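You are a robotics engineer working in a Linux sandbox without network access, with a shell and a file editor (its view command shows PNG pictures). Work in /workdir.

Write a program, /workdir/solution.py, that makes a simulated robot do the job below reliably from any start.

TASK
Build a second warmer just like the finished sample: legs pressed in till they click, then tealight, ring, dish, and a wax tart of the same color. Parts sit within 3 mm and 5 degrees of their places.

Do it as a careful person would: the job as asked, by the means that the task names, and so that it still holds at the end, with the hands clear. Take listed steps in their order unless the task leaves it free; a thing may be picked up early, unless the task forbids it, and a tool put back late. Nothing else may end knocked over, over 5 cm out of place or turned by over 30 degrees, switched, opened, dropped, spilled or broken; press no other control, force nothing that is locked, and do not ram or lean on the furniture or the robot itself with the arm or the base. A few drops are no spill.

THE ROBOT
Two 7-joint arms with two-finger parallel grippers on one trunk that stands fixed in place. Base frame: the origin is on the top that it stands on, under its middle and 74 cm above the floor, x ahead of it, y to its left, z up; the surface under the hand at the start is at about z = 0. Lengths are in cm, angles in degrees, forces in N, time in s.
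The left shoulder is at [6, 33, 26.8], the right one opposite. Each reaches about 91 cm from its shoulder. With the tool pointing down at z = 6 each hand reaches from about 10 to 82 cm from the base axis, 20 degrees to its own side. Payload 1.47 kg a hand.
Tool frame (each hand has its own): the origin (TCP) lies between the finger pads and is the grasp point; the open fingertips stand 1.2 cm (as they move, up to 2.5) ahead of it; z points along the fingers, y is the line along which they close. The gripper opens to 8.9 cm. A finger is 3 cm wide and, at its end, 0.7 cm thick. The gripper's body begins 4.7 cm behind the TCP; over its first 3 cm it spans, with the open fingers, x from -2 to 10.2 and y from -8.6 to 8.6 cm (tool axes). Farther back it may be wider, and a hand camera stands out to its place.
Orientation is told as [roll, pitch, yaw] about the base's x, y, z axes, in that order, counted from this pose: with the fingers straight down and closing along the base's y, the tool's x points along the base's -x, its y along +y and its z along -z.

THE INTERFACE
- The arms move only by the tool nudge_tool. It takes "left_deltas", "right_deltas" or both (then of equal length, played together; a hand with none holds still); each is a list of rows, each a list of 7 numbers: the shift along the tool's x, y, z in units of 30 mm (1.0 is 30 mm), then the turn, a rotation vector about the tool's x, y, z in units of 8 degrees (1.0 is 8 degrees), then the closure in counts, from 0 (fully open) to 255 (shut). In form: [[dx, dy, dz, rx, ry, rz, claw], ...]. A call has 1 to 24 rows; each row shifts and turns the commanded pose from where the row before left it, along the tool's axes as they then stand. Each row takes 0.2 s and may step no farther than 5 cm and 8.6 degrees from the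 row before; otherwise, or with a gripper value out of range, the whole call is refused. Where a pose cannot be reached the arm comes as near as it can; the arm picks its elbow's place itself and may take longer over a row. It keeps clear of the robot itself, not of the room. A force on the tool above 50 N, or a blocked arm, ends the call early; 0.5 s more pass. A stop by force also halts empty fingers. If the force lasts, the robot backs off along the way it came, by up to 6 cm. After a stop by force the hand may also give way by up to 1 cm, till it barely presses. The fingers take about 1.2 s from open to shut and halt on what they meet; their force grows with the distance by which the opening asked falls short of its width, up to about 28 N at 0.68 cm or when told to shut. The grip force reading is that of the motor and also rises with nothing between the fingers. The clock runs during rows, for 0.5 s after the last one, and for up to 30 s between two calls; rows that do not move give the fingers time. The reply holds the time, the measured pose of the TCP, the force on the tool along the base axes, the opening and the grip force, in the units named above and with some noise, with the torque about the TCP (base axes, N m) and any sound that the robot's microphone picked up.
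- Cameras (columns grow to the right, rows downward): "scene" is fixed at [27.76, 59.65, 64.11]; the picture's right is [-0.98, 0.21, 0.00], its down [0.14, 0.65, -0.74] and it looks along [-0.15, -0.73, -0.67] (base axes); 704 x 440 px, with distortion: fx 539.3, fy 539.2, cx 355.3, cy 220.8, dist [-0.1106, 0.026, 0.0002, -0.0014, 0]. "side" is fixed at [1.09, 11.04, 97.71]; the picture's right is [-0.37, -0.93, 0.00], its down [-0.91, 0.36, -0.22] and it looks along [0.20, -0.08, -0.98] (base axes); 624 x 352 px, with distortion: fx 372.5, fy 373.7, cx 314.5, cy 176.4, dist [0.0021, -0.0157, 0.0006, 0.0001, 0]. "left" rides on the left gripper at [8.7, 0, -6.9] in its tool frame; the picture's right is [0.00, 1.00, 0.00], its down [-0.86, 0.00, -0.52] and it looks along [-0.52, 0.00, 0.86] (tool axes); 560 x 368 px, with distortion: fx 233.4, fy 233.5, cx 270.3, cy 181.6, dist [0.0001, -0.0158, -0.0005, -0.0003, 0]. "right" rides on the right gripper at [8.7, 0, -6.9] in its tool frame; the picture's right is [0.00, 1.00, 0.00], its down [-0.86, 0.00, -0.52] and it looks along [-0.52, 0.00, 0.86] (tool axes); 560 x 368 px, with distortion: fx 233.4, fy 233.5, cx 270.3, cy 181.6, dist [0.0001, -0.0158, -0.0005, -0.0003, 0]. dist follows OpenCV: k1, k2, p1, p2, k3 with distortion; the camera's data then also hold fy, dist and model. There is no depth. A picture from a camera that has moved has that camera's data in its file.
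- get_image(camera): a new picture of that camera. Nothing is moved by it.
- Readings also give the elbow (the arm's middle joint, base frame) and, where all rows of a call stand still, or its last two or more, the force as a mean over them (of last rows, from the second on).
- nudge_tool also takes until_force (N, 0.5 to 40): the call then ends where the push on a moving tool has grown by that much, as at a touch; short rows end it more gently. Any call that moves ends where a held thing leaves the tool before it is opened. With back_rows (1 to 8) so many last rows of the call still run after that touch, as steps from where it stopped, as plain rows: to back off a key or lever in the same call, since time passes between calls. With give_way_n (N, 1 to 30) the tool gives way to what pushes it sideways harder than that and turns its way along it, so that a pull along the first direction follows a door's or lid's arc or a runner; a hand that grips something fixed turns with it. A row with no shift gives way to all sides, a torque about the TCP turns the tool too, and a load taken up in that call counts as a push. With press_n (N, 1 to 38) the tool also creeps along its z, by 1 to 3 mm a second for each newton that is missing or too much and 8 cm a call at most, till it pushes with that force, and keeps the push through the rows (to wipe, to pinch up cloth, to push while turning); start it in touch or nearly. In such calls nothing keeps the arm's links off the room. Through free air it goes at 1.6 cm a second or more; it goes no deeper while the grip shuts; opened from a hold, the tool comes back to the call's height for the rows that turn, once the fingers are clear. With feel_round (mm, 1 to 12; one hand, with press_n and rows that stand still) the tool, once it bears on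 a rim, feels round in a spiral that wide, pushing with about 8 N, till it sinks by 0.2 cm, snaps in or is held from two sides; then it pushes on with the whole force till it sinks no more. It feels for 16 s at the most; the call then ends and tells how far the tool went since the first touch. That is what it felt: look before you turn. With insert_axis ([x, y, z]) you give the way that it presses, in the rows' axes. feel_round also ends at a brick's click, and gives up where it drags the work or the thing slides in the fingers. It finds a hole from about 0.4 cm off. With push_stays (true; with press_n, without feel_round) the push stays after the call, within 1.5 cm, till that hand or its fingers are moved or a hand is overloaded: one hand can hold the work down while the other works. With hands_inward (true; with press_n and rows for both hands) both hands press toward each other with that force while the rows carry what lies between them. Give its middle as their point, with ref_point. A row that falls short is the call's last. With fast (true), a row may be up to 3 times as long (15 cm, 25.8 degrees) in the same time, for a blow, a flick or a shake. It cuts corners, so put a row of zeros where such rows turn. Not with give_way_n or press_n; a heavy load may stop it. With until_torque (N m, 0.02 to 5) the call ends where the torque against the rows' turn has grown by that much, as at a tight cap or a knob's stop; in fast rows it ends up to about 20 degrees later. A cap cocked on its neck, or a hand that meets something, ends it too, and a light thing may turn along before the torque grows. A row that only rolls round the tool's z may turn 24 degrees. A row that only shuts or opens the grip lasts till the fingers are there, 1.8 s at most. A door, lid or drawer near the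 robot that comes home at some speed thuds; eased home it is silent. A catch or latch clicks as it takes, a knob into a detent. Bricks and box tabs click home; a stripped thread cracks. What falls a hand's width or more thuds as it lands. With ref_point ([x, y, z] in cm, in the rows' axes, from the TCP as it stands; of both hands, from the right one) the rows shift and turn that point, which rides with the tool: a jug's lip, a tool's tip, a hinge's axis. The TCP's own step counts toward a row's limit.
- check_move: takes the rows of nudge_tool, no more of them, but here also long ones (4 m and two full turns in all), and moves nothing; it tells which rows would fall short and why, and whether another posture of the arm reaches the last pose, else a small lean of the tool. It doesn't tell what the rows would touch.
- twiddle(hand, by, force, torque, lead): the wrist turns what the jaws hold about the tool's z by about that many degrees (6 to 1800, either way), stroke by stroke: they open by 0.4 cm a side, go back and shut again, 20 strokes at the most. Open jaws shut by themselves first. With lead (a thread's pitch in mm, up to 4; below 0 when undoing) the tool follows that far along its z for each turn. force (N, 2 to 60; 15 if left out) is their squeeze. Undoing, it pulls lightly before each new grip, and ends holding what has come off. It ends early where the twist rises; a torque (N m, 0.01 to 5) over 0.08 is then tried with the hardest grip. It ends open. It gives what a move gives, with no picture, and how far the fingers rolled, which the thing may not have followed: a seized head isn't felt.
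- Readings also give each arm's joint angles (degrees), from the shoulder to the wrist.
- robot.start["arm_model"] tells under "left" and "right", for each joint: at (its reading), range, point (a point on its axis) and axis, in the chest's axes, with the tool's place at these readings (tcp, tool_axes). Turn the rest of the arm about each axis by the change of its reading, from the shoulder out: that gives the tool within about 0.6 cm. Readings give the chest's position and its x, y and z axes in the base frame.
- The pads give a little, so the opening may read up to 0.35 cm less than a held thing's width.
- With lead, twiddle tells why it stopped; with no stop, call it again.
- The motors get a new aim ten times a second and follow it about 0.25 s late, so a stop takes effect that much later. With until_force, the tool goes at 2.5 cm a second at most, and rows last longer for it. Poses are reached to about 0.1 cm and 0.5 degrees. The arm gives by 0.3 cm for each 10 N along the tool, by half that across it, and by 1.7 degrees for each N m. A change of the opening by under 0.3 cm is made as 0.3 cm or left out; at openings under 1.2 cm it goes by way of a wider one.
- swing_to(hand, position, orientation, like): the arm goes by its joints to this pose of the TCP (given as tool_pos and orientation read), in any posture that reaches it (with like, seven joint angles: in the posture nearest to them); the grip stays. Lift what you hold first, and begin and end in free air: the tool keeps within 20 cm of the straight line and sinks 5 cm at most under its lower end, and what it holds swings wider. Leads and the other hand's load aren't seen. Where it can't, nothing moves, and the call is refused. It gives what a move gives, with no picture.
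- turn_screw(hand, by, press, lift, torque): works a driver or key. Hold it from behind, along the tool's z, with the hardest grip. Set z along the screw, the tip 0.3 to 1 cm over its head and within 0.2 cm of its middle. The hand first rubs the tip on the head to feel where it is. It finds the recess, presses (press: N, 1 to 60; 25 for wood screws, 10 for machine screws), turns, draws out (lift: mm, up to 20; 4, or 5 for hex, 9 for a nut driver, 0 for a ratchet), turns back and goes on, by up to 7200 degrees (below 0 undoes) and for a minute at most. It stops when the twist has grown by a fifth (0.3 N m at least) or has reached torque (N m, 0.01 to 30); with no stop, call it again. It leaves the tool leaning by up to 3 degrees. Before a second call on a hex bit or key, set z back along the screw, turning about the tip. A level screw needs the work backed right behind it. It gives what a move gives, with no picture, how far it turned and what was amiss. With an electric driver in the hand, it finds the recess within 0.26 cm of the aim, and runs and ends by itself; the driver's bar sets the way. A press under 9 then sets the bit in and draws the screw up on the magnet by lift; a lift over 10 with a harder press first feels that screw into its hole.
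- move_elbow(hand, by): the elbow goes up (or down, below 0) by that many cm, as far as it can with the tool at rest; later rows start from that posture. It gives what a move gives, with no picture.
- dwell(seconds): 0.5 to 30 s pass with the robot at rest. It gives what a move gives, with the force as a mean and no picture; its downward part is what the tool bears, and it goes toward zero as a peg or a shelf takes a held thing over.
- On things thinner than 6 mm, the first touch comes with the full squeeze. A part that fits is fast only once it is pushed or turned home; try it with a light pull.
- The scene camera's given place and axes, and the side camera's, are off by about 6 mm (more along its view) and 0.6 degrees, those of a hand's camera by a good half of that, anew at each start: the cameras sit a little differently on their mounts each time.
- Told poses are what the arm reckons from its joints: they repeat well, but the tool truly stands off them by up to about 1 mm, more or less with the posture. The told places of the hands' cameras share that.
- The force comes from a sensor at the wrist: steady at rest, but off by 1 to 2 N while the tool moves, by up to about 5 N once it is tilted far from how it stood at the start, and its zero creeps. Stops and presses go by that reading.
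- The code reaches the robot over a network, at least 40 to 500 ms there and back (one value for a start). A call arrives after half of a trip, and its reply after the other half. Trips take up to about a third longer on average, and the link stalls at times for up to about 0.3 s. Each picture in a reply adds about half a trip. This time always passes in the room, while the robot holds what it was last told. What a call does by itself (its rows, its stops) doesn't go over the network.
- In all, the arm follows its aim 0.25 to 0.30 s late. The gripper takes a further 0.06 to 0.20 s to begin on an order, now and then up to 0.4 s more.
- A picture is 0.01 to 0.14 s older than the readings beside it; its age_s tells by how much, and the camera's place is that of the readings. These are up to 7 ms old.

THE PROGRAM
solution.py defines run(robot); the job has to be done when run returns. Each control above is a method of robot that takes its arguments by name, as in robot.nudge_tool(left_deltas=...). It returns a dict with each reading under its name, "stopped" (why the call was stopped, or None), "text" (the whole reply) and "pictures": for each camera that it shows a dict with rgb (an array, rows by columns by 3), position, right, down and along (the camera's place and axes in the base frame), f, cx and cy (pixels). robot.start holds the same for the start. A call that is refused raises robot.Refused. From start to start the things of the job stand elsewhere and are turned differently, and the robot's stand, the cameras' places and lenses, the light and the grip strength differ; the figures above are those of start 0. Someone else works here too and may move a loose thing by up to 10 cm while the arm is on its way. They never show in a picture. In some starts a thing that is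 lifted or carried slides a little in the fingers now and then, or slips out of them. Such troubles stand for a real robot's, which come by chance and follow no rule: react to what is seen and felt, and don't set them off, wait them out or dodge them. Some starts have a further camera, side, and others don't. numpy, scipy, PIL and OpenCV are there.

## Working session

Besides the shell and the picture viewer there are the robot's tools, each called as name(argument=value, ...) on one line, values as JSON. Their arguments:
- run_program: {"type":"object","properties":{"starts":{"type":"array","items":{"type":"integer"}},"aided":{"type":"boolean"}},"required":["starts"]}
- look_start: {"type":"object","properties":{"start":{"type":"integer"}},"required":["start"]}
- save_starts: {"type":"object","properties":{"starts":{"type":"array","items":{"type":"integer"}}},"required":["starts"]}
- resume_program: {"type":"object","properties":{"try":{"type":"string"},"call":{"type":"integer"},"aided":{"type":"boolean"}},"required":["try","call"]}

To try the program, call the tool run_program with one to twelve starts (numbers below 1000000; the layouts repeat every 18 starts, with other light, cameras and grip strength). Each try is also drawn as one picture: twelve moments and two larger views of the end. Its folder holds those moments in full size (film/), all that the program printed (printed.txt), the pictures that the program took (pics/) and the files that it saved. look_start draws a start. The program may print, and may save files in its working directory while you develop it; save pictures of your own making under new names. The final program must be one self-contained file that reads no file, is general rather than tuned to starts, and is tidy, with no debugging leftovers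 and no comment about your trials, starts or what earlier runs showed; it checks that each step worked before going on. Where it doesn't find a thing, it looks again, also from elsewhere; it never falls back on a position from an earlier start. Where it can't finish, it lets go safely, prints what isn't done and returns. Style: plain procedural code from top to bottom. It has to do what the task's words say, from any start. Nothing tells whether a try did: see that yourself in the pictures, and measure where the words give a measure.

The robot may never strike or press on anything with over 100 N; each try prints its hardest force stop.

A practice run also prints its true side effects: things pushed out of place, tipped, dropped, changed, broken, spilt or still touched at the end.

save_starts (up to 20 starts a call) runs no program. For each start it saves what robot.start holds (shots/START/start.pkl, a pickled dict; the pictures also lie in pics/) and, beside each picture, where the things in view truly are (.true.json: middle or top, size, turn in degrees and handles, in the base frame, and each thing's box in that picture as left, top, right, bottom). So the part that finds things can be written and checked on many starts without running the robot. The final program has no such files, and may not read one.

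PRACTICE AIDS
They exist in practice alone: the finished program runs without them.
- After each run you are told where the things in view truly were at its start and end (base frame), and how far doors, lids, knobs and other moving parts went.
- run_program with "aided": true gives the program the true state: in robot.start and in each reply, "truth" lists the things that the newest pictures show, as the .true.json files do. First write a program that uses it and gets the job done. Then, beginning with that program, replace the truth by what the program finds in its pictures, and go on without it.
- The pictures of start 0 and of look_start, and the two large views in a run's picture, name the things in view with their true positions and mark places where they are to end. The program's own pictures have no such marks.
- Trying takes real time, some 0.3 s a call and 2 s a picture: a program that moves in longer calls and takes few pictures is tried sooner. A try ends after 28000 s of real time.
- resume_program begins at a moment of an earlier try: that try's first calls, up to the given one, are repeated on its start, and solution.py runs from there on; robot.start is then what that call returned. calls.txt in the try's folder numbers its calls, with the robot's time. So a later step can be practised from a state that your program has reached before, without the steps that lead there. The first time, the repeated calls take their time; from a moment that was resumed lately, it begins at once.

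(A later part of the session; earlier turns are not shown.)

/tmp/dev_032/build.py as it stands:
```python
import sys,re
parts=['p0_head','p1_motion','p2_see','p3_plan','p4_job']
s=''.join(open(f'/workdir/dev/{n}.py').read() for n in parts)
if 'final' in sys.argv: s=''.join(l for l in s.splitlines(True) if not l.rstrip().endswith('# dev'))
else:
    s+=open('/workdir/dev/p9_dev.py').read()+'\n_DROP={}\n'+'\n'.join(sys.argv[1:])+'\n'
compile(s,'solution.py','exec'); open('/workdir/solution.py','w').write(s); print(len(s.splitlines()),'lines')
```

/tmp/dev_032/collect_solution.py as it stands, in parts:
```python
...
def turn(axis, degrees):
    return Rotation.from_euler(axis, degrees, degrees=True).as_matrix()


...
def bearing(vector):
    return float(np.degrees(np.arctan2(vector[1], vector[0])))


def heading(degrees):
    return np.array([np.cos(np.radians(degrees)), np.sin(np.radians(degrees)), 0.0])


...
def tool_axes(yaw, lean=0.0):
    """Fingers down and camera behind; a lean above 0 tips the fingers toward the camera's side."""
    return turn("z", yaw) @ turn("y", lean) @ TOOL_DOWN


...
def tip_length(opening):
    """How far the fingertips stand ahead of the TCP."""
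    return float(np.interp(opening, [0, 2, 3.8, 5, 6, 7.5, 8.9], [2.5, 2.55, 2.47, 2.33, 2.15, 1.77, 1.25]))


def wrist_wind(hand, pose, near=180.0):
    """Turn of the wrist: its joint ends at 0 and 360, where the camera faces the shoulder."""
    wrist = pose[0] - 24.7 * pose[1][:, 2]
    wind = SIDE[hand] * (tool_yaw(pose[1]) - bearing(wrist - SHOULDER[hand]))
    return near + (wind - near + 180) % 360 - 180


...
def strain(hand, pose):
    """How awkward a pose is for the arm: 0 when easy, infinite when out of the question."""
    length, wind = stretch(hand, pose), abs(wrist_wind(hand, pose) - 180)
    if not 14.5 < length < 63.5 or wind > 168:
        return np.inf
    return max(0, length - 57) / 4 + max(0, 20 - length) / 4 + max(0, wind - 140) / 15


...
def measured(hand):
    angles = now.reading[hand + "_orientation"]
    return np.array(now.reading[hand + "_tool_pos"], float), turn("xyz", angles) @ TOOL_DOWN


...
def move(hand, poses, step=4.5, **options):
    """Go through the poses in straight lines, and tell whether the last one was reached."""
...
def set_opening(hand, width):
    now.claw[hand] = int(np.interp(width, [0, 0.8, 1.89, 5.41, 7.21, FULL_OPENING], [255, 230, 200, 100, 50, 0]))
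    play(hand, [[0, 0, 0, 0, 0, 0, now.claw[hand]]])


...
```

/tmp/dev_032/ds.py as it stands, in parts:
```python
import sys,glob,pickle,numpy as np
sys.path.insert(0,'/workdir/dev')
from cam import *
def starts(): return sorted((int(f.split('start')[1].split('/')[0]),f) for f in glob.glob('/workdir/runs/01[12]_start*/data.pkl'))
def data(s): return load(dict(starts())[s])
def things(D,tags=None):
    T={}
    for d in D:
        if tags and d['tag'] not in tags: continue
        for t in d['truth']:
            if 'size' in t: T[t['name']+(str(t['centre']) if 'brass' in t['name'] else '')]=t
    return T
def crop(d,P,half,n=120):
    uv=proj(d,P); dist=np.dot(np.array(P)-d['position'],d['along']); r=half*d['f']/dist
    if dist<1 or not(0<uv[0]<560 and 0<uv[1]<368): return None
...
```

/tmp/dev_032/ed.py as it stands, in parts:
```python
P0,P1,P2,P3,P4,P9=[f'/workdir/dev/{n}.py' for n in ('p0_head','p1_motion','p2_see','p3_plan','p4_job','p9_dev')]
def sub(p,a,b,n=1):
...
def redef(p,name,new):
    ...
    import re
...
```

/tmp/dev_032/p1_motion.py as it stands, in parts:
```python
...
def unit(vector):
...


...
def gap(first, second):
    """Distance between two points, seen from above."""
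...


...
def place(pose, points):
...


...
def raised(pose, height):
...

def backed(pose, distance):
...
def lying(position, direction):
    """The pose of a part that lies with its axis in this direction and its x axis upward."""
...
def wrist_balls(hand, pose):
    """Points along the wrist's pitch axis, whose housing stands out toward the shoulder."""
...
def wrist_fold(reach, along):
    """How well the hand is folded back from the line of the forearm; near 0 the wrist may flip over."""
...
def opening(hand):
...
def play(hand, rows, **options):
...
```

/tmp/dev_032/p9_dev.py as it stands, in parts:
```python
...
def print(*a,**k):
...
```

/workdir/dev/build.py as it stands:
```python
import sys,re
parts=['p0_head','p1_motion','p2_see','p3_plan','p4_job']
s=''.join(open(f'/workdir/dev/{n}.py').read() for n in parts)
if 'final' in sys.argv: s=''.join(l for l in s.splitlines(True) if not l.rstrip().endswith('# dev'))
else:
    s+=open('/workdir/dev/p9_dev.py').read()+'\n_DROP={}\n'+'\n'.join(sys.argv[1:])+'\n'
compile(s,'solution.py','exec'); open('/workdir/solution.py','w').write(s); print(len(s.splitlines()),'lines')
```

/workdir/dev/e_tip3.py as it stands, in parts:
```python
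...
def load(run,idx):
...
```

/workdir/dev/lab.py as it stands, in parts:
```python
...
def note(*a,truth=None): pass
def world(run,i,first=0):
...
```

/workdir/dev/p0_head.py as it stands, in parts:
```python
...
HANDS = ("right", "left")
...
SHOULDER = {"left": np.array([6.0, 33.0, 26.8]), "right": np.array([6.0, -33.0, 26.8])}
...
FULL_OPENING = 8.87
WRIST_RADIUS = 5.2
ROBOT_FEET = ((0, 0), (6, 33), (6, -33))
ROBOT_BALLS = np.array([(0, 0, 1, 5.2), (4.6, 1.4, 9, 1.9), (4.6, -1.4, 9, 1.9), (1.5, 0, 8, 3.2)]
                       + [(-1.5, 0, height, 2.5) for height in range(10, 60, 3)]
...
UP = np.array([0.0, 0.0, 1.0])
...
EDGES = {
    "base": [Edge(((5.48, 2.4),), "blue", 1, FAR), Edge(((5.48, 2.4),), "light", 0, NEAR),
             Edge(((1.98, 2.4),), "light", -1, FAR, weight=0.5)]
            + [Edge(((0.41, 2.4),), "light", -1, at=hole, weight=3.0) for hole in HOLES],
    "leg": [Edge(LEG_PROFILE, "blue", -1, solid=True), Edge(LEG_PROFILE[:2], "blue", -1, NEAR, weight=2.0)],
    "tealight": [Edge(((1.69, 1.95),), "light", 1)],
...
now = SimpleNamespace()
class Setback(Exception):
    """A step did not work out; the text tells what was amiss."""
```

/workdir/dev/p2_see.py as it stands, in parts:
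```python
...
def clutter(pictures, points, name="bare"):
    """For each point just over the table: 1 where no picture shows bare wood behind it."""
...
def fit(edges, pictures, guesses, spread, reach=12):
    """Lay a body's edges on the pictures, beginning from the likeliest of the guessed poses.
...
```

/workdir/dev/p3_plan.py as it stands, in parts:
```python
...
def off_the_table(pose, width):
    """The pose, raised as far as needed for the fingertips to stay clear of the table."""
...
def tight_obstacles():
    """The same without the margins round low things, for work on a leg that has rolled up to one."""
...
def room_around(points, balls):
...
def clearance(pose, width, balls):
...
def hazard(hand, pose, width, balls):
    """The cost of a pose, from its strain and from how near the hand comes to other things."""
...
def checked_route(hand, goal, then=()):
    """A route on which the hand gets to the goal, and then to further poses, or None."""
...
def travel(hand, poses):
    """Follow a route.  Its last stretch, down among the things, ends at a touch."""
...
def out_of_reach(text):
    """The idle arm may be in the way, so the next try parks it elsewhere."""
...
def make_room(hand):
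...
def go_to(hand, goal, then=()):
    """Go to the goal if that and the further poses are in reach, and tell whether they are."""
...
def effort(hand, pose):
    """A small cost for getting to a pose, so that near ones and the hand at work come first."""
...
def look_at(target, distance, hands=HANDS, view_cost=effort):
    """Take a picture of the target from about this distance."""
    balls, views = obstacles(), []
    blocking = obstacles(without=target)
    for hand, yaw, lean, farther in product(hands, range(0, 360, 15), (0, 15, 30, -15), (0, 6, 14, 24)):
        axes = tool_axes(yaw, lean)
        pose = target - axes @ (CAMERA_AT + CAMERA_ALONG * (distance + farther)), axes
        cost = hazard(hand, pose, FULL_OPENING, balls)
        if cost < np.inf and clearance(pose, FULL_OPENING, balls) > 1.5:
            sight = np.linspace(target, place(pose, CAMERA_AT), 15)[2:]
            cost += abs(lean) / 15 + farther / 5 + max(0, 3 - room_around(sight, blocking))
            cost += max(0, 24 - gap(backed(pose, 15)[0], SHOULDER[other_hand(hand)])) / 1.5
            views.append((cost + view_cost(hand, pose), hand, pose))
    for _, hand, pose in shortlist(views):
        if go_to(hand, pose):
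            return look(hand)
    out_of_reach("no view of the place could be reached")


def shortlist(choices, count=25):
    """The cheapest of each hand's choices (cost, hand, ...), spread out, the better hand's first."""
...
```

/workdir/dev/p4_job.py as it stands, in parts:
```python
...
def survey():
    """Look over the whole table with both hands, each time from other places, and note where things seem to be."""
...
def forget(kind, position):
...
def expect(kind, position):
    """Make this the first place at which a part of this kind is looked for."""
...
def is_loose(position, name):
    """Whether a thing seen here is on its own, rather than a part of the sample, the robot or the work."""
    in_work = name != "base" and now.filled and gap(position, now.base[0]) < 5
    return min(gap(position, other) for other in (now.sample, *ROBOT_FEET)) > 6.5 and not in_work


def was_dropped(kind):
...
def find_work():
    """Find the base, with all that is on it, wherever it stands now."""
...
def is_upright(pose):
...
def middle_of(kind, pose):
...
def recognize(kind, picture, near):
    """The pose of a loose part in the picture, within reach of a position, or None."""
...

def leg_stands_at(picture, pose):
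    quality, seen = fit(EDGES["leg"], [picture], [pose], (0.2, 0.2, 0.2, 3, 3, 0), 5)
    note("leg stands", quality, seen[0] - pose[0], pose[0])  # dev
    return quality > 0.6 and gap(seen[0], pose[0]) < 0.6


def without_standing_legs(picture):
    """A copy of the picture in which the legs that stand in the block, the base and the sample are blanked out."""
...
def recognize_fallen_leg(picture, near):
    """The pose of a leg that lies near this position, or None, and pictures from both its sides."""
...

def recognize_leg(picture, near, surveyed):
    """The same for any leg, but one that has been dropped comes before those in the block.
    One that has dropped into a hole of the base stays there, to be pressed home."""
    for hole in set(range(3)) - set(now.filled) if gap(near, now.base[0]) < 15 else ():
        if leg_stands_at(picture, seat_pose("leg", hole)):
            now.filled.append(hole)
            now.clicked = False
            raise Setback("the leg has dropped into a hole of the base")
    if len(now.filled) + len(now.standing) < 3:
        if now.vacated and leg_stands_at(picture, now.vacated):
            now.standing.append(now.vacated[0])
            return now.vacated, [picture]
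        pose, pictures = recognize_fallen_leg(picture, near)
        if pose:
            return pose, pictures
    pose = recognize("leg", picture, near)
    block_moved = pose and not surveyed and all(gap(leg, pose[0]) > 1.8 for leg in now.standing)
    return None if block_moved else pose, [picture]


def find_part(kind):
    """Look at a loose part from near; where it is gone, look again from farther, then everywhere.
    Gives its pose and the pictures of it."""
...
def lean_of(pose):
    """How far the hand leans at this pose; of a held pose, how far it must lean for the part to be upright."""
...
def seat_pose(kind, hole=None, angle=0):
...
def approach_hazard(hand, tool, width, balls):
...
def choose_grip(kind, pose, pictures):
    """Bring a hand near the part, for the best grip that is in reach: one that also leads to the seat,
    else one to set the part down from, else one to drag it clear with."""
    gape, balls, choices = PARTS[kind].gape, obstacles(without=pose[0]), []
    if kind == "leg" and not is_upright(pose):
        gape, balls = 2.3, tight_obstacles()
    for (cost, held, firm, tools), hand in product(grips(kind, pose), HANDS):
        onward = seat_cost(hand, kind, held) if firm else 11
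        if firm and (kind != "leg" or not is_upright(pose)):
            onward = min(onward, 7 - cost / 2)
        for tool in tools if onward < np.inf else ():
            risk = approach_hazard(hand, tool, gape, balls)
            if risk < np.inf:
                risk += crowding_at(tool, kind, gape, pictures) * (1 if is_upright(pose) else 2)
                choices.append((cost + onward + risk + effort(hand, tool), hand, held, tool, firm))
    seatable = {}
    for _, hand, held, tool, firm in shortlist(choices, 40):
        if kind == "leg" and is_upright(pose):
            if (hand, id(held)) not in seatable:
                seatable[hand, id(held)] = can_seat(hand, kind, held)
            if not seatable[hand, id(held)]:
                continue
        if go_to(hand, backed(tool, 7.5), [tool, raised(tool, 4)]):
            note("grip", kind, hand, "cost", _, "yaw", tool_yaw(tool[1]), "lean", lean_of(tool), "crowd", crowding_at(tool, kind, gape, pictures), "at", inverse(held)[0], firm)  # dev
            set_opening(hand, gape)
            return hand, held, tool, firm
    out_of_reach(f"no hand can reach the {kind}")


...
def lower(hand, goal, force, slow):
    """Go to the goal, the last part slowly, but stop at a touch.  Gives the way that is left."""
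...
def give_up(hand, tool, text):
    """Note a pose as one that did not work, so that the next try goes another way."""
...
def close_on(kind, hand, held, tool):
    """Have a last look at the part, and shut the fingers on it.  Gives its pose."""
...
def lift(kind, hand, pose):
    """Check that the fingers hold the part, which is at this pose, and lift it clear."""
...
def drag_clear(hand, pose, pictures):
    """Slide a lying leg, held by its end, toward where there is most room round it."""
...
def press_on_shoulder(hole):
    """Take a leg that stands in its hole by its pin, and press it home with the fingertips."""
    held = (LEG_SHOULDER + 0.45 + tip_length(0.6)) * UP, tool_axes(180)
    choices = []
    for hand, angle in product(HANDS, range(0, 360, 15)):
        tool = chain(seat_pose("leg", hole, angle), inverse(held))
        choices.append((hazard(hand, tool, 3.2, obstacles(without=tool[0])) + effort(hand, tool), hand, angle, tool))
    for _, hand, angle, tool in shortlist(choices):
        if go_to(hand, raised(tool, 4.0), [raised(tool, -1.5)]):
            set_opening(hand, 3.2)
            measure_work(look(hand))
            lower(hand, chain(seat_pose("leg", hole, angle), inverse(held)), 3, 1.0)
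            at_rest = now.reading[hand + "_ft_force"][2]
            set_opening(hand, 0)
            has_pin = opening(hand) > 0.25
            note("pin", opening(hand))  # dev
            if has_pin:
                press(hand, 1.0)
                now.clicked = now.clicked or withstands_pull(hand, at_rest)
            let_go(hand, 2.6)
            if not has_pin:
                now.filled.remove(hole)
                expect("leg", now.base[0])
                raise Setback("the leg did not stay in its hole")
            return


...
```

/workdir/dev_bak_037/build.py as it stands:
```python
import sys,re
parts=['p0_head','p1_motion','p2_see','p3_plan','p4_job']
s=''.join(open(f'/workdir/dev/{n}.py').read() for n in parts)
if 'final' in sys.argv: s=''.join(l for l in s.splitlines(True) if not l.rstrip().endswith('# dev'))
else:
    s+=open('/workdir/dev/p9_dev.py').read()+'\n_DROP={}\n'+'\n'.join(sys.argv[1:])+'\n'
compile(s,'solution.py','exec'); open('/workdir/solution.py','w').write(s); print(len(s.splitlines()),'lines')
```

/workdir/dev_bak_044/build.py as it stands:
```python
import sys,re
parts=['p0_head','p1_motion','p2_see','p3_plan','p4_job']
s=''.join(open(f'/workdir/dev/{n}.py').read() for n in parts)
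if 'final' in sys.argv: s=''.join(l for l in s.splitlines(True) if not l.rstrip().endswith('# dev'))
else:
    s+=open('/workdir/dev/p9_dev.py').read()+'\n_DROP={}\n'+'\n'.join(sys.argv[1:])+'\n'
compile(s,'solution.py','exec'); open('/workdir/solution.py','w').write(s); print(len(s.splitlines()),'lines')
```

```bash
cd /workdir; cat > /tmp/e2.py <<'EOF'
import sys; sys.path.insert(0,'/workdir/dev')
from ed import *
redef(P4,'leg_stands_at','''
def leg_stands_at(picture, pose):
    quality, seen = fit(EDGES["leg"], [without_standing_legs(picture)], [pose], (0.2, 0.2, 0.2, 3, 3, 0), 5)
    note("leg stands", quality, seen[0] - pose[0], pose[0])  # dev
    return quality > 0.6 and gap(seen[0], pose[0]) < 0.4
''')
redef(P4,'recognize_leg','''
def recognize_leg(picture, near, surveyed):
    """The same for any leg.  One that has dropped into a hole of the base stays there, to be pressed home."""
    for hole in set(range(3)) - set(now.filled) if gap(near, now.base[0]) < 15 else ():
        if leg_stands_at(picture, seat_pose("leg", hole)):
            now.filled.append(hole)
            now.clicked = False
            raise Setback("the leg has dropped into a hole of the base")
    others = [leg for leg in now.standing if gap(leg, near) > 1]
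    if len(now.filled) + len(now.standing) < 3 and len(others) == len(now.standing):
        if now.vacated and leg_stands_at(picture, now.vacated):
            now.standing.append(now.vacated[0])
            return now.vacated, [picture]
        pose, pictures = recognize_fallen_leg(picture, near)
        if pose:
            return pose, pictures
    pose = recognize("leg", picture, near)
    if surveyed and not pose:
        now.standing = others
    block_moved = pose and not surveyed and all(gap(leg, pose[0]) > 1.8 for leg in now.standing)
    return None if block_moved else pose, [picture]
''')
sub(P4,'''    in_work = name != "base" and now.filled and gap(position, now.base[0]) < 5
    return min(gap(position, other) for other in (now.sample, *ROBOT_FEET)) > 6.5 and not in_work
''','''    in_work = name != "base" and now.filled and gap(position, now.base[0]) < 5
    in_robot = name != "fallen leg" and min(gap(position, foot) for foot in ROBOT_FEET) < 6.5
    return gap(position, now.sample) > 6.5 and not in_work and not in_robot
''')
sub(P4,'''    """Bring a hand near the part, for the best grip that is in reach: one that also leads to the seat,
    else one to set the part down from, else one to drag it clear with."""''','''    """Bring a hand near the part, for the best grip that is in reach, if any: one that also leads
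    to the seat, else one to set the part down from, else one to drag it clear with."""''')
sub(P4,'''            return hand, held, tool, firm
    out_of_reach(f"no hand can reach the {kind}")
''','''            return hand, held, tool, firm
    return None
''')
redef(P4,'pick_up','''
def shove_clear(pose, pictures):
    """Push a lying leg along its axis with the side of the shut fingers, and tell whether a hand could."""
    balls, choices = tight_obstacles(), []
    for (end, sign), side, lean, yaw, length in product(((0, 1), (9.2, -1)), (1, -1), (0, 10, 18), (0, 180), (8, 5.5)):
        way = sign * heading(bearing(pose[1][:, 2]))
        outward = side * np.cross(way, UP)
        axes = turn("z", bearing(outward)) @ turn("y", lean) @ tool_axes(yaw)
        tips = place(pose, end * UP) + 1.35 * outward - 1.7 * way - 0.5 * UP
        tool = off_the_table((tips - tip_length(0) * axes[:, 2], axes), 0)
        ahead = place(pose, (9.2 - end) * UP) + np.outer(np.arange(1, length, 0.7), way)
        behind = tips + np.outer(np.linspace(-1.5, 1.5, 5), outward)
        cost = sum(20 * clutter(pictures + now.overview, points * [1, 1, 0] + 0.7 * UP).mean() for points in (ahead, behind))
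        cost += 60 * max(0, 0.4 - room_around(ahead, balls)) + lean / (8 if end else 16) - length
        for hand in HANDS:
            risk = max(approach_hazard(hand, (tool[0] + step * way, axes), 0, balls) for step in np.linspace(0, length, 6))
            choices.append((cost + risk + effort(hand, tool), hand, tool, (tool[0] + length * way, axes)))
    for _, hand, tool, goal in shortlist(choices):
        if go_to(hand, backed(tool, 7.5), [tool, goal, backed(goal, 7.5)]):
            set_opening(hand, 0)
            if lower(hand, tool, 3, 3.0) > 0.3:
                give_up(hand, tool, "the fingers did not get behind the leg")
            move(hand, [goal], 0.4, until_force=5)
            note("shove", hand, "cost", _, "lean", lean_of(tool), goal[0] - tool[0], measured(hand)[0] - tool[0], now.reading[hand + "_ft_force"])  # dev
            forget("leg", middle_of("leg", pose))
            expect("leg", middle_of("leg", pose) + 0.8 * (measured(hand)[0] - tool[0]))
            move(hand, [backed(now.aim[hand], 7.5)], 1.5)
            set_opening(hand, 3.2)
            return True
    return False


def pick_up(kind):
    """Find a loose part and take it.  A leg that lies too near to something is dragged or pushed
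    clear first; one that is out of reach has to wait till its neighbor is gone."""
    for _ in range(4):
        if now.lost:
            find_work()
        pose, pictures = find_part(kind)
        middle, grip = middle_of(kind, pose), choose_grip(kind, pose, pictures)
        now.lost = not is_upright(pose) and gap(middle, now.base[0]) < 12
        if grip:
            hand, held, tool, firm = grip
            pose = close_on(kind, hand, held, tool)
            if firm:
                lift(kind, hand, pose)
                return
            drag_clear(hand, pose, pictures)
        elif kind != "leg" or is_upright(pose) or not shove_clear(pose, pictures):
            neighbors = sorted((leg for leg in now.standing if gap(leg, middle) > 1), key=lambda leg: gap(leg, middle))
            now.sightings["leg"][:0] = neighbors[:1]
            out_of_reach(f"no hand can reach the {kind}")
    raise Setback(f"the {kind} could not be got clear")
''')
sub(P0,"(0, 0, 1, 5.2)","(0, 0, 1, 4.9)")
EOF
python3 /tmp/e2.py; grep -n "175\.\|^.*t=17[0-9]" runs/045_start35/calls.txt | head; head -3 runs/045_start35/calls.txt; grep -n "slipped" runs/045_start37/log.txt
```

```text
1 1.1 s nudge_tool
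2 3.4 s nudge_tool
3 3.5 s check_move
13:150 #19 PRINT Setback: the leg slipped out of the fingers. 
26:204 #23 PRINT Setback: the leg slipped out of the fingers. 
50:316 #32 PRINT Setback: the leg slipped out of the fingers. 
72:450 #47 PRINT Setback: the leg slipped out of the fingers. 
86:572 #63 PRINT Setback: the leg slipped out of the fingers. 
```

```bash
cd /workdir; awk '$2>170 && $2<182' runs/045_start35/calls.txt; echo; awk '$2>568 && $2<580' runs/045_start37/calls.txt; echo;  awk '$2>234 && $2<246' runs/045_start41/calls.txt; awk '$1>566 && $1<580' runs/045_start37/moves.txt | cut -c1-150
cat > dev/x_resume.py <<'EOF'
def _restore(run,i,**more):
    D=pickle.load(open(f'/workdir/runs/{run}/data.pkl','rb'))
    for d in D[:i+1]: now.mount[d['hand']]=d['mount']
    d=D[i]; now.base=d['base']; now.filled=list(d['filled']); now.placed=list(d['placed']); now.wax=d['wax']; now.calibrated=set(HANDS)
    now.sample=np.array([99.,99,0]); now.standing=[]; now.bulk=np.full((300,520),20.); vars(now).update(more)
def get_ready():
    if not now.base: _RESTORE()
    survey(); find_work()
    for kind,p in now.drops: expect(kind,p)
_il=install_leg; _in=install
def install_leg(n):
    if len(now.filled)<n or not now.clicked and n>_DONE[0]: _il(n)
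_DONE=[0]
_gr=get_ready
def get_ready():
    _gr(); _DONE[0]=len(now.filled)
def install(kind):
    if kind not in now.placed and not globals().get('_LEGS_ONLY'): _in(kind)
_ct=center_tart
def center_tart():
    if not globals().get('_LEGS_ONLY'): _ct()
EOF
python3 dev/build.py "$(cat dev/x_resume.py)" "_LEGS_ONLY=1" "_RESTORE=lambda: _restore('045_start35',18,drops=[('leg',np.array([34.,-27.3,0]))])"
```

```text
111 171.3 s nudge_tool
112 174.8 s nudge_tool
113 178.0 s dwell
114 178.1 s get_image
115 178.3 s get_image
116 179.9 s nudge_tool
117 180.5 s check_move
118 181.8 s nudge_tool

452 570.4 s nudge_tool
453 570.5 s get_image
454 571.5 s nudge_tool
455 573.1 s nudge_tool
456 574.6 s nudge_tool
457 575.3 s check_move
458 578.1 s nudge_tool
459 578.9 s nudge_tool
460 579.0 s get_image
461 579.7 s check_move
462 579.8 s check_move

143 234.7 s nudge_tool
144 238.1 s nudge_tool
145 241.4 s dwell
146 241.7 s get_image
147 242.0 s get_image
148 243.7 s nudge_tool
149 245.2 s nudge_tool
150 245.9 s check_move
566.6 left 17 {} [14.96, 0.49, 20.71] [0.1, 0.0, 26.3] F [-0.1, -0.3, -1.3] w 1.2 q56 30 68 el 52  
570.4 left 2 {'until_force': 7} [15.04, 0.51, 12.93] [0.1, 0.0, 26.5] F [0.0, -0.2, -0.5] w 1.12 q56 33 52 el 54  
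571.5 left 1 {} [15.17, 0.56, 15.84] [0.5, -0.6, 27.6] F [0.0, -0.5, -0.8] w 0.0 q56 31 59 el 53  
573.1 left 1 {} [15.17, 0.54, 15.84] [0.5, -0.6, 27.6] F [-0.1, -0.3, -0.7] w 3.2 q56 31 59 el 53  
574.6 left 4 {} [15.19, 0.53, 20.85] [0.4, -0.6, 27.5] F [-0.1, -0.1, -0.9] w 3.2 q56 29 68 el 52  
574.6 check left 4 [15.9 -2.  16.5] -255.0 [21, 19, 17, 17] every row is in reach
578.1 left 11 {} [15.81, -2.05, 16.52] [-0.2, -0.1, 104.9] F [0.3, -0.4, -0.5] w 3.2 q56 44 67 el 49  
578.9 left 1 {'until_force': 7} [15.81, -2.05, 16.52] [-0.1, -0.1, 104.7] F [0.4, -0.4, -0.5] w 3.2 q56 44 67 el 49  
578.9 check left 1 [15.8 -2.  28. ] -255.1 [28] every row is in reach
578.9 check left 3 [ 9.9 -1.8 10.1] -195.0 [17, 16, 10] every row is in reach
1950 lines
```

resume_program(try="045_start35", call=116, aided=true)

```text
start 35: the program ran to its end; ended at 827 s after 440 calls; force stops 0; side effects: none; picture: runs/046_start35/film.png
truly, at the start (base frame, cm): warmer base middle [28.4, -33.0, 1.2], turned -178.0 degrees; tall tealight middle [14.5, -17.5, 1.1], turned -173.0 degrees; warmer ring middle [62.5, -52.3, 0.4], turned 156.0 degrees; warmer dish middle [38.2, -52.1, 1.3], turned -168.0 degrees; pink wax tart middle [29.9, 3.1, 0.9], turned 136.0 degrees; brass leg middle [29.6, -16.0, 5.9], turned -39.0 degrees; brass leg middle [33.5, -19.2, 5.9], turned -39.0 degrees; brass leg middle [37.4, -22.3, 5.9], turned -39.0 degrees; sample warmer middle [50.9, -15.6, 7.7], turned -45.0 degrees; leg block middle [33.5, -19.2, 1.0], turned -39.0 degrees; ring rest middle [48.4, -39.3, 0.5], turned -45.0 degrees; carousel turntable middle [77.8, -2.8, 10.3], turned 135.0 degrees; green wax tart middle [60.8, -41.0, 0.9], turned -45.0 degrees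; teal party t-shirt middle [48.3, 31.4, 0.2], its own corners (two of the hem, then the upper outer ends) [[53.0, 59.5, 0.2], [76.5, 36.0, 0.2], [58.1, 5.4, 0.3], [22.4, 41.1, 0.3]], the middle of its top edge [34.0, 17.0, 0.2], 100% lying open
truly, at the end (base frame, cm): warmer base middle [28.4, -33.0, 1.2], turned -178.0 degrees; tall tealight middle [14.5, -17.5, 1.1], turned -173.0 degrees; warmer ring middle [62.5, -52.3, 0.4], turned 156.0 degrees; warmer dish middle [38.2, -52.1, 1.3], turned -168.0 degrees; pink wax tart middle [29.9, 3.1, 0.9], turned 136.0 degrees; brass leg middle [31.5, -31.2, 6.3], turned -66.0 degrees; brass leg middle [28.5, -36.6, 6.3], turned -65.0 degrees; brass leg middle [25.3, -31.3, 6.3], turned -136.0 degrees
Setback: the leg did not go into its seat.
Setback: the right arm was stopped.
Setback: the left arm was stopped.
The warmer is built.
```

```bash
cd /workdir; cut -c1-190 runs/046_start35/log.txt; grep "stopped in" runs/046_start35/moves.txt | grep -v "force': [345]" | cut -c1-200
```

```text
238 #7 survey [50.50 -16.00 0.00] [0.03 0.33] standing 2 base 0.96 [ 29. -33.] leg 0.75 [ 30. -17.] tealight 0.94 [ 15. -17.] ring 0.87 [ 62. -52.] dish 0.94 [ 38. -52.] tart 0.95 [30.  3.] 
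249 #8 work 0.94 [28.88 -33.00 0.00] 31.79  | err [0.48 0.00 0.00] tilt 0 yaw 32
252 #9 leg stands 0.10 [-0.05 -0.24 0.25] [28.99 -36.60 1.70] 
252 #9 leg stands 0.13 [-0.16 -0.24 0.21] [31.94 -31.10 1.70] 
252 #9 leg stands 0.17 [-0.14 -0.24 0.24] [25.71 -31.30 1.70] 
252 #9 bar 0.98 138 [33.30 -29.20 0.70] 
269 #11 bar 0.92 138 [33.20 -29.00 0.70] 
269 #11 bar 0.49 138 [32.90 -29.00 0.70] 
269 #11 fallen 0.39 0.43 0.43 0.44 0.47 0.41 [0.74 -0.67 -0.02] [33.24 -29.44 0.37]  | err [0.14 -0.14 -0.33] tilt 92 yaw 76
269 #11 recognize leg 0.93 [29.87 -15.93 1.30]  | err [0.27 0.07 -0.00] tilt 0 yaw 51
276 #11 grip leg left cost 2.15 yaw -225.00 lean 0.00 crowd 0.00 at [0.00 0.00 7.73] True 
278 #12 pregrasp leg 0.94 [29.81 -16.41 1.30]  | err [0.21 -0.41 0.00] tilt 0 yaw 51
299 #13 load leg 0.87 [0.02 0.01 0.03] in tool [-0.01 0.01 7.67] [25.73 -31.41 5.28]  | err [0.13 -0.41 0.08] tilt 1 yaw 23
299 #13 work 0.89 [28.52 -33.51 0.05] 31.78  | err [0.12 -0.51 0.05] tilt 0 yaw 32
301 #14 load leg 0.88 [-0.05 -0.03 0.05] in tool [0.01 0.06 7.63] [25.28 -31.83 5.28]  | err [0.08 -0.43 -0.02] tilt 0 yaw 23
301 #14 work 0.88 [28.50 -33.53 0.07] 31.78  | err [0.10 -0.53 0.07] tilt 0 yaw 32
305 #14 feel leg 0 0 left 2.56 False off [-0.00 -0.04] 
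306 #14 PRINT Setback: the leg did not go into its seat. 
310 #14 get clear left [0.00 0.00 4.00] [25.42 -31.90 24.45] 
313 #15 load leg 0.77 [-0.01 0.04 -0.06] in tool [-0.03 0.06 7.68] [31.53 -31.60 5.24]  | err [0.03 -0.40 0.04] tilt 1 yaw 23
313 #15 work 0.91 [28.49 -33.55 0.11] 31.74  | err [0.09 -0.55 0.11] tilt 0 yaw 32
320 #15 feel leg 0 0 left 0.41 True off [-0.01 0.01] 
330 #15 press 11 [0.02 0.12 -0.57] F [-1.40 4.70 15.50] True 
338 #16 recognize leg 0.94 [33.61 -19.59 1.30]  | err [0.11 -0.39 -0.00] tilt 0 yaw 51
341 #16 grip leg left cost 3.74 yaw -240.00 lean 15.00 crowd 0.00 at [-0.27 0.00 7.64] True 
342 #17 pregrasp leg 0.94 [33.65 -19.64 1.30]  | err [0.15 -0.44 -0.00] tilt 0 yaw 51
358 #18 load leg 0.92 [-0.03 0.03 -2.24] in tool [-2.30 0.02 9.59] [28.51 -37.07 3.05]  | err [0.01 -0.47 0.25] tilt 0 yaw 16
358 #18 work 0.82 [28.41 -33.49 0.05] 31.84  | err [0.01 -0.39 0.05] tilt 0 yaw 31
367 #18 feel leg 0 0 left 0.31 True off [0.06 -0.02] 
382 #18 press 16 [-0.07 0.14 -0.90] F [-0.20 0.20 18.50] False 
403 #19 work 0.93 [28.40 -33.10 0.09] 30.40  | err [0.00 0.00 0.09] tilt 0 yaw 31
410 #19 pin 0.58 
420 #19 press 12 [-0.01 -0.04 -0.61] F [-0.90 -0.10 26.70] True 
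429 #20 leg stands 0.43 [-0.03 -0.22 0.09] [25.27 -31.32 1.79] 
429 #20 leg stands 0.09 [-0.12 -0.03 0.04] [33.65 -19.64 1.30] 
429 #20 bar 0.93 135 [33.00 -29.30 0.70] 
442 #21 PRINT Setback: the right arm was stopped. 
449 #22 work 0.93 [28.34 -33.04 0.04] 30.70  | err [-0.06 0.06 0.04] tilt 0 yaw 31
451 #23 work 0.92 [28.34 -33.03 0.04] 30.66  | err [-0.06 0.07 0.04] tilt 0 yaw 31
502 #31 survey [50.80 -16.30 0.00] [0.03 0.33] standing 0 base 0.74 [ 28. -33.] leg 0.26 [ 34. -30.] tealight 0.88 [ 15. -18.] ring 0.88 [ 62. -52.] dish 0.94 [ 38. -52.] tart 0.84 [30.  3.]
512 #32 leg stands 0.20 [0.07 -0.07 -0.01] [25.21 -31.27 1.74] 
512 #32 leg stands 0.13 [0.01 0.07 -0.02] [33.65 -19.64 1.30] 
512 #32 bar 0.97 138 [33.60 -29.30 0.70] 
528 #33 PRINT Setback: the left arm was stopped. 
541 #34 work 0.86 [28.89 -33.06 0.00] 31.36  | err [0.49 0.04 0.00] tilt 0 yaw 31
558 #35 leg stands 0.20 [-0.32 0.23 0.34] [25.73 -31.34 1.70] 
558 #35 leg stands 0.05 [0.11 -0.01 -0.04] [33.65 -19.64 1.30] 
558 #35 bar 0.57 129 [33.60 -29.60 0.70] 
570 #37 bar 0.79 135 [32.90 -29.10 0.70] 
570 #37 bar 0.45 129 [35.30 -31.50 0.70] 
570 #37 fallen 0.42 0.63 0.21 0.23 0.27 0.38 [0.73 -0.68 -0.03] [33.05 -29.27 0.73]  | err [-0.05 0.03 0.03] tilt 92 yaw 75
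592 #37 shove right cost -0.33 lean 18.00 [-4.02 3.76 0.00] [-3.93 3.66 -0.03] [0.5, -1.5, 2.6] 
602 #38 work 0.96 [28.36 -33.02 0.03] 30.75  | err [-0.04 0.08 0.03] tilt 0 yaw 31
605 #39 leg stands 0.00 [0.00 0.00 0.00] [25.22 -31.26 1.73] 
605 #39 leg stands 0.18 [-0.28 -0.02 0.10] [33.65 -19.64 1.30] 
605 #39 bar 0.81 135 [30.71 -27.05 0.70] 
619 #41 bar 0.97 135 [30.91 -27.15 0.70] 
619 #41 bar 0.50 138 [29.41 -25.65 0.70] 
619 #41 fallen 0.44 0.79 0.22 0.19 0.47 0.43 [0.72 -0.69 -0.02] [30.90 -27.23 0.76]  | err [0.00 -0.03 0.06] tilt 92 yaw 75
632 #41 grip leg right cost 16.27 yaw -43.58 lean 0.89 crowd 0.07 at [1.97 0.00 -0.30] False 
633 #42 pregrasp leg 0.71 [27.47 -24.07 0.80]  | err [-3.43 3.13 4.70] tilt 92 yaw 75
644 #42 drag [-0.27 0.96 0.00] 1.55 [-1.25 4.29 0.15] 
653 #43 work 0.91 [28.34 -33.04 0.03] 30.71  | err [-0.06 0.06 0.03] tilt 0 yaw 31
657 #44 leg stands 0.00 [0.00 0.00 0.00] [25.20 -31.28 1.73] 
657 #44 leg stands 0.15 [-0.01 0.28 -0.00] [33.65 -19.64 1.30] 
657 #44 bar 0.84 135 [29.42 -22.78 0.70] 
669 #46 bar 0.85 135 [29.62 -22.88 0.70] 
669 #46 bar 0.94 135 [29.32 -23.18 0.70] 
669 #46 fallen 0.37 0.72 0.40 0.72 0.72 0.38 [0.72 -0.69 -0.03] [29.53 -22.94 0.65]  | err [-0.07 -0.04 -0.05] tilt 92 yaw 75
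678 #46 grip leg right cost 9.04 yaw -223.74 lean 48.14 crowd 0.09 at [2.29 0.00 3.03] True 
679 #47 pregrasp leg 0.72 [26.17 -19.87 0.77]  | err [-3.43 3.03 4.67] tilt 92 yaw 75
704 #48 load leg 0.62 [0.09 -0.09 0.24] in tool [-3.70 -0.03 -1.04] [25.36 -3.31 4.39]  | err [3.46 -3.31 4.69] tilt 89 yaw 17
710 #48 set down leg left 0.26 [25.25 -3.25 0.68] 
719 #49 work 0.91 [28.38 -33.19 0.03] 30.70  | err [-0.02 -0.09 0.03] tilt 0 yaw 31
726 #50 leg stands 0.18 [0.04 0.05 -0.06] [33.65 -19.64 1.30] 
726 #50 bar 0.71 135 [22.20 -0.40 0.70] 
738 #52 bar 0.71 135 [22.10 -0.20 0.70] 
738 #52 bar 0.93 138 [22.10 -0.50 0.70] 
738 #52 fallen 0.76 0.44 0.39 0.45 0.45 0.78 [-0.71 0.71 -0.03] [21.79 0.08 0.64]  | err [-0.01 -0.12 -0.06] tilt 92 yaw 14
754 #52 grip leg right cost 2.58 yaw -225.12 lean 56.63 crowd 0.00 at [2.20 0.00 6.41] True 
755 #53 pregrasp leg 0.87 [24.98 -3.17 0.79]  | err [3.18 -3.37 4.69] tilt 92 yaw 14
774 #54 load leg 0.78 [-0.04 -0.03 -0.02] in tool [1.86 0.05 6.50] [25.24 -31.48 5.15]  | err [0.14 0.02 0.15] tilt 1 yaw 76
774 #54 work 0.94 [28.55 -33.16 0.11] 30.25  | err [0.15 -0.06 0.11] tilt 0 yaw 31
780 #54 feel leg 0 0 left 0.12 True off [0.04 0.03] 
787 #54 press 7 [-0.02 0.01 -0.52] F [0.30 0.30 18.30] False 
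797 #55 work 0.94 [28.46 -33.33 0.14] 30.69  | err [0.06 -0.23 0.14] tilt 0 yaw 31
804 #55 pin 0.58 
813 #55 press 10 [-0.04 0.05 -0.54] F [-1.50 1.80 26.70] True 
827 #55 PRINT The warmer is built. 
827 #55 cpu 36.61 
441.5 right 2 {'until_force': 7} [32.63, -30.87, 11.88] [0.1, 0.2, 75.2] F [-1.3, -0.4, 0.9] w 3.2 q56 47 64 el 47  stopped in row 2 (right hand): the force on the tool changed by as much as was asked
528.4 left 2 {'until_force': 7} [32.01, -29.83, 12.06] [-0.5, 0.1, 15.1] F [0.7, 0.4, 1.6] w 3.17 q56 27 71 el 41  stopped in row 2 (left hand): the force on the tool changed by as much as was asked; 
```

```bash
cd /workdir; cat > /tmp/e3.py <<'EOF'
import sys; sys.path.insert(0,'/workdir/dev')
from ed import *
sub(P3,'''        cost = hazard(hand, pose, FULL_OPENING, balls)
        if cost < np.inf and clearance(pose, FULL_OPENING, balls) > 1.5:''','''        cost = hazard(hand, pose, opening(hand), balls)
        if cost < np.inf and clearance(pose, opening(hand), balls) > 1.5 and pose[0][2] > lowest_view(pose):''')
sub(P3,''' and pose[0][2] > lowest_view(pose):''',':')
redef(P3,'go_to','''
def go_to(hand, goal, then=(), width=None):
    """Go to the goal if that and the further poses are in reach, and tell whether they are.
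    On the way, the fingers can be set to a width."""
    make_room(hand)
    poses = checked_route(hand, goal, then)
    if poses and width is not None:
        now.claw[hand] = closure(width)
    if poses:
        travel(hand, poses)
    return bool(poses)
''')
redef(P1,'set_opening','''
def closure(width):
    return int(np.interp(width, [0, 0.8, 1.89, 5.41, 7.21, FULL_OPENING], [255, 230, 200, 100, 50, 0]))


def set_opening(hand, width):
    now.claw[hand] = closure(width)
    play(hand, [[0, 0, 0, 0, 0, 0, now.claw[hand]]])
''')
sub(P4,"if go_to(hand, backed(tool, 7.5), [tool, raised(tool, 4)]):","if go_to(hand, backed(tool, 7.5), [tool, raised(tool, 4)], gape):")
sub(P4,"if go_to(hand, backed(tool, 7.5), [tool, goal, backed(goal, 7.5)]):","if go_to(hand, backed(tool, 7.5), [tool, goal, backed(goal, 7.5)], 0):")
sub(P4,"if go_to(hand, raised(tool, 4.0), [raised(tool, -1.5)]):","if go_to(hand, raised(tool, 4.0), [raised(tool, -1.5)], 3.2):")
EOF
python3 /tmp/e3.py; tail -12 dev/p1_motion.py; python3 dev/build.py "$(cat dev/x_resume.py)" "_LEGS_ONLY=1" "_RESTORE=lambda: _restore('045_start37',63,drops=[('leg',np.array([15.,0.5,0]))])"
```

```text
    row = np.r_[measured(hand)[1].T @ shift / 3, np.degrees(twist) / 8]
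    play(hand, [[float(value) for value in row] + [now.claw[hand]]])
    now.aim[hand] = measured(hand)


def closure(width):
    return int(np.interp(width, [0, 0.8, 1.89, 5.41, 7.21, FULL_OPENING], [255, 230, 200, 100, 50, 0]))


def set_opening(hand, width):
    now.claw[hand] = closure(width)
    play(hand, [[0, 0, 0, 0, 0, 0, now.claw[hand]]])
1957 lines
```

resume_program(try="045_start37", call=459, aided=true)

```text
start 37: the program ran to its end; ended at 1013 s after 269 calls; force stops 0; side effects: none; picture: runs/047_start37/film.png
truly, at the start (base frame, cm): warmer base middle [18.3, 2.1, 1.2], turned -124.0 degrees; tall tealight middle [32.1, 29.4, 1.1], turned -25.0 degrees; warmer ring middle [18.7, -15.7, 1.4], turned 92.0 degrees; warmer dish middle [21.6, -31.1, 1.3], turned -26.0 degrees; pink wax tart middle [11.8, 22.4, 0.9], turned 76.0 degrees; brass leg middle [40.3, 18.3, 5.9], turned -115.0 degrees; brass leg middle [38.2, 13.8, 5.9], turned -115.0 degrees; brass leg middle [36.0, 9.3, 5.9], turned -115.0 degrees; sample warmer middle [45.0, -2.0, 7.7], turned -90.0 degrees; leg block middle [38.2, 13.8, 1.0], turned -115.0 degrees; green wax tart middle [34.0, -27.0, 0.9], turned -90.0 degrees; ring rest middle [21.3, -16.6, 0.5], turned -90.0 degrees; leaflet middle [55.6, -40.0, 13.3], turned 90.0 degrees; carousel turntable middle [73.0, -12.0, 10.3], turned 90.0 degrees
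truly, at the end (base frame, cm): warmer base middle [18.3, 2.1, 1.2], turned -123.0 degrees; tall tealight middle [32.1, 29.4, 1.1], turned -25.0 degrees; warmer ring middle [18.7, -15.7, 1.4], turned 92.0 degrees; warmer dish middle [21.6, -31.1, 1.3], turned -26.0 degrees; pink wax tart middle [11.8, 22.4, 0.9], turned 76.0 degrees; brass leg middle [21.3, 0.1, 6.3], turned -76.0 degrees; brass leg middle [5.3, 0.0, 0.7], turned -4.0 degrees; brass leg middle [18.5, 5.7, 6.3], turned -98.0 degrees
Setback: no hand can reach the leg.
Setback: no hand can reach the leg.
Setback: no hand can reach the leg.
Setback: no hand can reach the leg.
Setback: no hand can reach the leg.
Setback: no hand can reach the leg.
Setback: no hand can reach the leg.
Setback: no hand can reach the leg.
Not done: leg 3, tealight, ring, dish, tart, centering the tart.
```

```bash
cd /workdir; cut -c1-170 runs/047_start37/log.txt | head -20; grep "fall short" runs/047_start37/moves.txt | cut -c1-280 | head -12
```

```text
643 #7 survey [45.10 -1.90 0.00] [-0.06 0.41] standing 0 base 0.81 [19.  2.] leg 0.12 [ 61. -82.] tealight 0.96 [32. 29.] ring 0.94 [ 19. -16.] dish 0.95 [ 22. -31.] tart
654 #8 work 0.81 [18.41 2.11 -0.03] 87.02  | err [0.11 0.01 -0.03] tilt 0 yaw 87
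657 #9 leg stands 0.15 [-0.12 0.25 0.14] [15.21 0.48 1.67] 
657 #9 bar 0.78 93 [5.60 0.10 0.70] 
673 #11 bar 0.91 90 [5.50 -0.90 0.70] 
673 #11 bar 0.50 102 [5.20 3.60 0.70] 
673 #11 fallen 0.59 0.49 0.16 0.21 0.33 0.62 [-0.08 1.00 -0.06] [5.48 -0.02 0.83]  | err [0.18 -0.02 0.13] tilt 92 yaw 86
673 #11 PRINT Setback: no hand can reach the leg. 
696 #12 leg stands 0.09 [-0.00 0.34 0.00] [15.21 0.48 1.67] 
696 #12 bar 0.95 90 [5.20 -0.42 0.70] 
709 #14 bar 0.99 90 [5.20 -0.22 0.70] 
709 #14 bar 0.45 78 [5.20 -3.82 0.70] 
709 #14 fallen 0.53 0.50 0.18 0.27 0.52 0.51 [-0.02 1.00 0.00] [5.36 -0.04 0.86]  | err [0.06 -0.04 0.16] tilt 92 yaw 86
718 #15 leg stands 0.06 [0.06 -0.24 -0.05] [15.21 0.48 1.67] 
718 #15 bar 0.91 90 [5.20 -0.12 0.70] 
733 #17 bar 0.94 90 [5.50 -0.82 0.70] 
733 #17 bar 0.46 78 [5.20 -3.82 0.70] 
733 #17 fallen 0.62 0.45 0.19 0.24 0.16 0.19 [0.06 1.00 0.06] [5.63 -0.02 1.01]  | err [0.33 -0.02 0.31] tilt 92 yaw 86
733 #17 PRINT Setback: no hand can reach the leg. 
760 #18 leg stands 0.14 [-0.16 -0.29 0.06] [15.21 0.48 1.67] 
737.6 check right 7 [ 12. -80.  33.] -255.0 [25, 26, 28, 30, 31, 33, 33] right hand would fall short: row 2, 4, 5 (row 2: the arm would meet the robot's body; short by 22.9 cm and 45.0 degrees; another posture of the arm reaches the last pose)
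833.4 check right 7 [ 12. -80.  33.] -255.0 [25, 27, 28, 30, 31, 33, 33] right hand would fall short: row 2, 4, 5 (row 2: the arm would meet the robot's body; short by 22.9 cm and 45.0 degrees; another posture of the arm reaches the last pose)
911.9 check right 7 [ 12. -80.  33.] -255.0 [25, 26, 28, 30, 31, 33, 33] right hand would fall short: row 2, 4, 5 (row 2: the arm would meet the robot's body; short by 21.8 cm and 42.0 degrees; another posture of the arm reaches the last pose)
991.9 check right 7 [ 12. -80.  33.] -255.0 [25, 26, 28, 30, 31, 33, 33] right hand would fall short: row 2, 4, 5 (row 2: the arm would meet the robot's body; short by 21.8 cm and 42.0 degrees; another posture of the arm reaches the last pose)
```

```bash
cd /workdir; cat > /tmp/g2.py <<'EOF'
import sys; sys.path.insert(0,'/workdir/dev')
from lab import *
def why(hand,pose,width,balls):
    if strain(hand,pose)==np.inf:
        reach=wrist_balls(hand,pose)[0]-SHOULDER[hand]
        return f"S(l{np.linalg.norm(reach):.0f},w{wrist_wind(hand,pose):.0f},f{wrist_fold(reach,pose[1][:,2]):.1f})"
    c=clearance(pose,width,balls); w=room_around(wrist_balls(hand,pose),balls)-WRIST_RADIUS
    if c<0.4:
        k=np.argmin([clearance(pose,width,balls[i:i+1]) for i in range(len(balls))]); return f"C{c:.1f}{np.round(balls[k],1)}"
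    if w<0.4: return f"W{w:.1f}"
    return f"ok{hazard(hand,pose,width,balls):.1f}"
p=world('045_start37',75); now.standing=[]
d=unit(np.array([0,1,-0.03])); pose=lying(np.array([5.4,0,0.72])-4.6*d,d); balls=tight_obstacles()
for (end,sign),side,lean,yaw in product(((0,1),(9.2,-1)),(1,-1),(10,18,25),(0,180)):
    way=sign*heading(90); outward=side*np.cross(way,UP)
    if outward[0]<0: continue
    axes=turn("z",bearing(outward))@turn("y",lean)@tool_axes(yaw)
    tips=place(pose,end*UP)+1.35*outward-1.7*way-0.5*UP
    tool=off_the_table((tips-tip_length(0)*axes[:,2],axes),0)
    for h in HANDS:
        print(end,lean,yaw,h[0],*[why(h,(tool[0]+s*way,axes),0,balls)+'/'+why(h,backed((tool[0]+s*way,axes),7.5),0,balls) for s in (0,3,5.5)],sep='  ')
EOF
python3 /tmp/g2.py
```

```text
0  10  0  r  C-1.2[ 4.6 -1.4  9.   1.9]/ok0.4  C-1.2[4.6 1.4 9.  1.9]/C-0.7[-1.5  0.  19.   2.5]  C-2.5[-1.5  0.  13.   2.5]/C-2.4[-1.5  0.  19.   2.5]
0  10  0  l  C-1.2[ 4.6 -1.4  9.   1.9]/ok0.8  C-1.2[4.6 1.4 9.  1.9]/C-0.7[-1.5  0.  19.   2.5]  C-2.5[-1.5  0.  13.   2.5]/C-2.4[-1.5  0.  19.   2.5]
0  10  180  r  C-0.3[ 4.6 -1.4  9.   1.9]/ok0.4  C-0.3[4.6 1.4 9.  1.9]/C0.2[ 4.6 -1.4  9.   1.9]  C-0.3[4.6 1.4 9.  1.9]/C0.1[ 4.6 -1.4  9.   1.9]
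0  10  180  l  C-0.3[ 4.6 -1.4  9.   1.9]/ok0.8  C-0.3[4.6 1.4 9.  1.9]/C0.2[ 4.6 -1.4  9.   1.9]  C-0.3[4.6 1.4 9.  1.9]/C0.1[ 4.6 -1.4  9.   1.9]
0  18  0  r  C-0.2[ 4.6 -1.4  9.   1.9]/ok0.0  C-0.7[-1.5  0.  13.   2.5]/ok1.1  C-2.1[-1.5  0.  13.   2.5]/C0.1[-1.5  0.  19.   2.5]
0  18  0  l  C-0.2[ 4.6 -1.4  9.   1.9]/ok0.0  C-0.7[-1.5  0.  13.   2.5]/ok1.1  C-2.1[-1.5  0.  13.   2.5]/C0.1[-1.5  0.  19.   2.5]
0  18  180  r  ok1.1/ok0.0  ok1.1/ok0.7  C-0.5[21.5  0.1  8.7  0.8]/ok0.8
0  18  180  l  ok1.1/ok0.0  ok1.1/ok0.7  C-0.5[21.5  0.1  8.7  0.8]/ok0.8
0  25  0  r  ok1.1/ok0.0  C0.1[-1.5  0.  13.   2.5]/ok0.2  C-0.7[-1.5  0.  13.   2.5]/ok0.3
0  25  0  l  ok1.1/ok0.0  C0.1[-1.5  0.  13.   2.5]/ok0.2  C-0.7[-1.5  0.  13.   2.5]/ok0.3
0  25  180  r  ok0.6/ok0.0  ok0.8/ok0.5  C-0.8[21.5  0.1  5.7  0.8]/ok1.0
0  25  180  l  ok0.6/ok0.0  ok0.8/ok0.5  C-0.8[21.5  0.1  5.7  0.8]/ok1.0
9.2  10  0  r  C-1.2[4.6 1.4 9.  1.9]/ok0.8  C-1.2[4.6 1.4 9.  1.9]/C-0.7[-1.5  0.  19.   2.5]  C-2.5[-1.5  0.  13.   2.5]/C-2.4[-1.5  0.  19.   2.5]
9.2  10  0  l  C-1.2[4.6 1.4 9.  1.9]/ok0.4  C-1.2[4.6 1.4 9.  1.9]/C-0.7[-1.5  0.  19.   2.5]  C-2.5[-1.5  0.  13.   2.5]/C-2.4[-1.5  0.  19.   2.5]
9.2  10  180  r  C-0.8[18.6  5.7  8.7  0.8]/ok0.8  C-0.3[4.6 1.4 9.  1.9]/C0.2[4.6 1.4 9.  1.9]  C-0.3[4.6 1.4 9.  1.9]/C0.1[4.6 1.4 9.  1.9]
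9.2  10  180  l  C-0.8[18.6  5.7  8.7  0.8]/ok0.4  C-0.3[4.6 1.4 9.  1.9]/C0.2[4.6 1.4 9.  1.9]  C-0.3[4.6 1.4 9.  1.9]/C0.1[4.6 1.4 9.  1.9]
9.2  18  0  r  C-0.2[4.6 1.4 9.  1.9]/ok0.0  C-0.7[-1.5  0.  13.   2.5]/ok1.1  C-2.1[-1.5  0.  13.   2.5]/C0.1[-1.5  0.  19.   2.5]
9.2  18  0  l  C-0.2[4.6 1.4 9.  1.9]/ok0.0  C-0.7[-1.5  0.  13.   2.5]/ok1.1  C-2.1[-1.5  0.  13.   2.5]/C0.1[-1.5  0.  19.   2.5]
9.2  18  180  r  C-0.8[18.6  5.7  7.2  0.8]/ok0.0  C0.1[18.6  5.7  7.2  0.8]/ok0.7  C-0.5[21.5  0.1  8.7  0.8]/ok0.8
9.2  18  180  l  C-0.8[18.6  5.7  7.2  0.8]/ok0.0  C0.1[18.6  5.7  7.2  0.8]/ok0.7  C-0.5[21.5  0.1  8.7  0.8]/ok0.8
9.2  25  0  r  C0.4[18.6  5.7 10.2  0.8]/ok0.0  C0.1[-1.5  0.  13.   2.5]/ok0.2  C-0.7[-1.5  0.  13.   2.5]/ok0.3
9.2  25  0  l  C0.4[18.6  5.7 10.2  0.8]/ok0.0  C0.1[-1.5  0.  13.   2.5]/ok0.2  C-0.7[-1.5  0.  13.   2.5]/ok0.3
9.2  25  180  r  C-0.8[18.6  5.7  5.7  0.8]/ok0.3  C0.1[18.6  5.7  5.7  0.8]/ok0.6  C-0.8[21.5  0.1  5.7  0.8]/ok1.0
9.2  25  180  l  C-0.8[18.6  5.7  5.7  0.8]/ok0.3  C0.1[18.6  5.7  5.7  0.8]/ok0.6  C-0.8[21.5  0.1  5.7  0.8]/ok1.0
```

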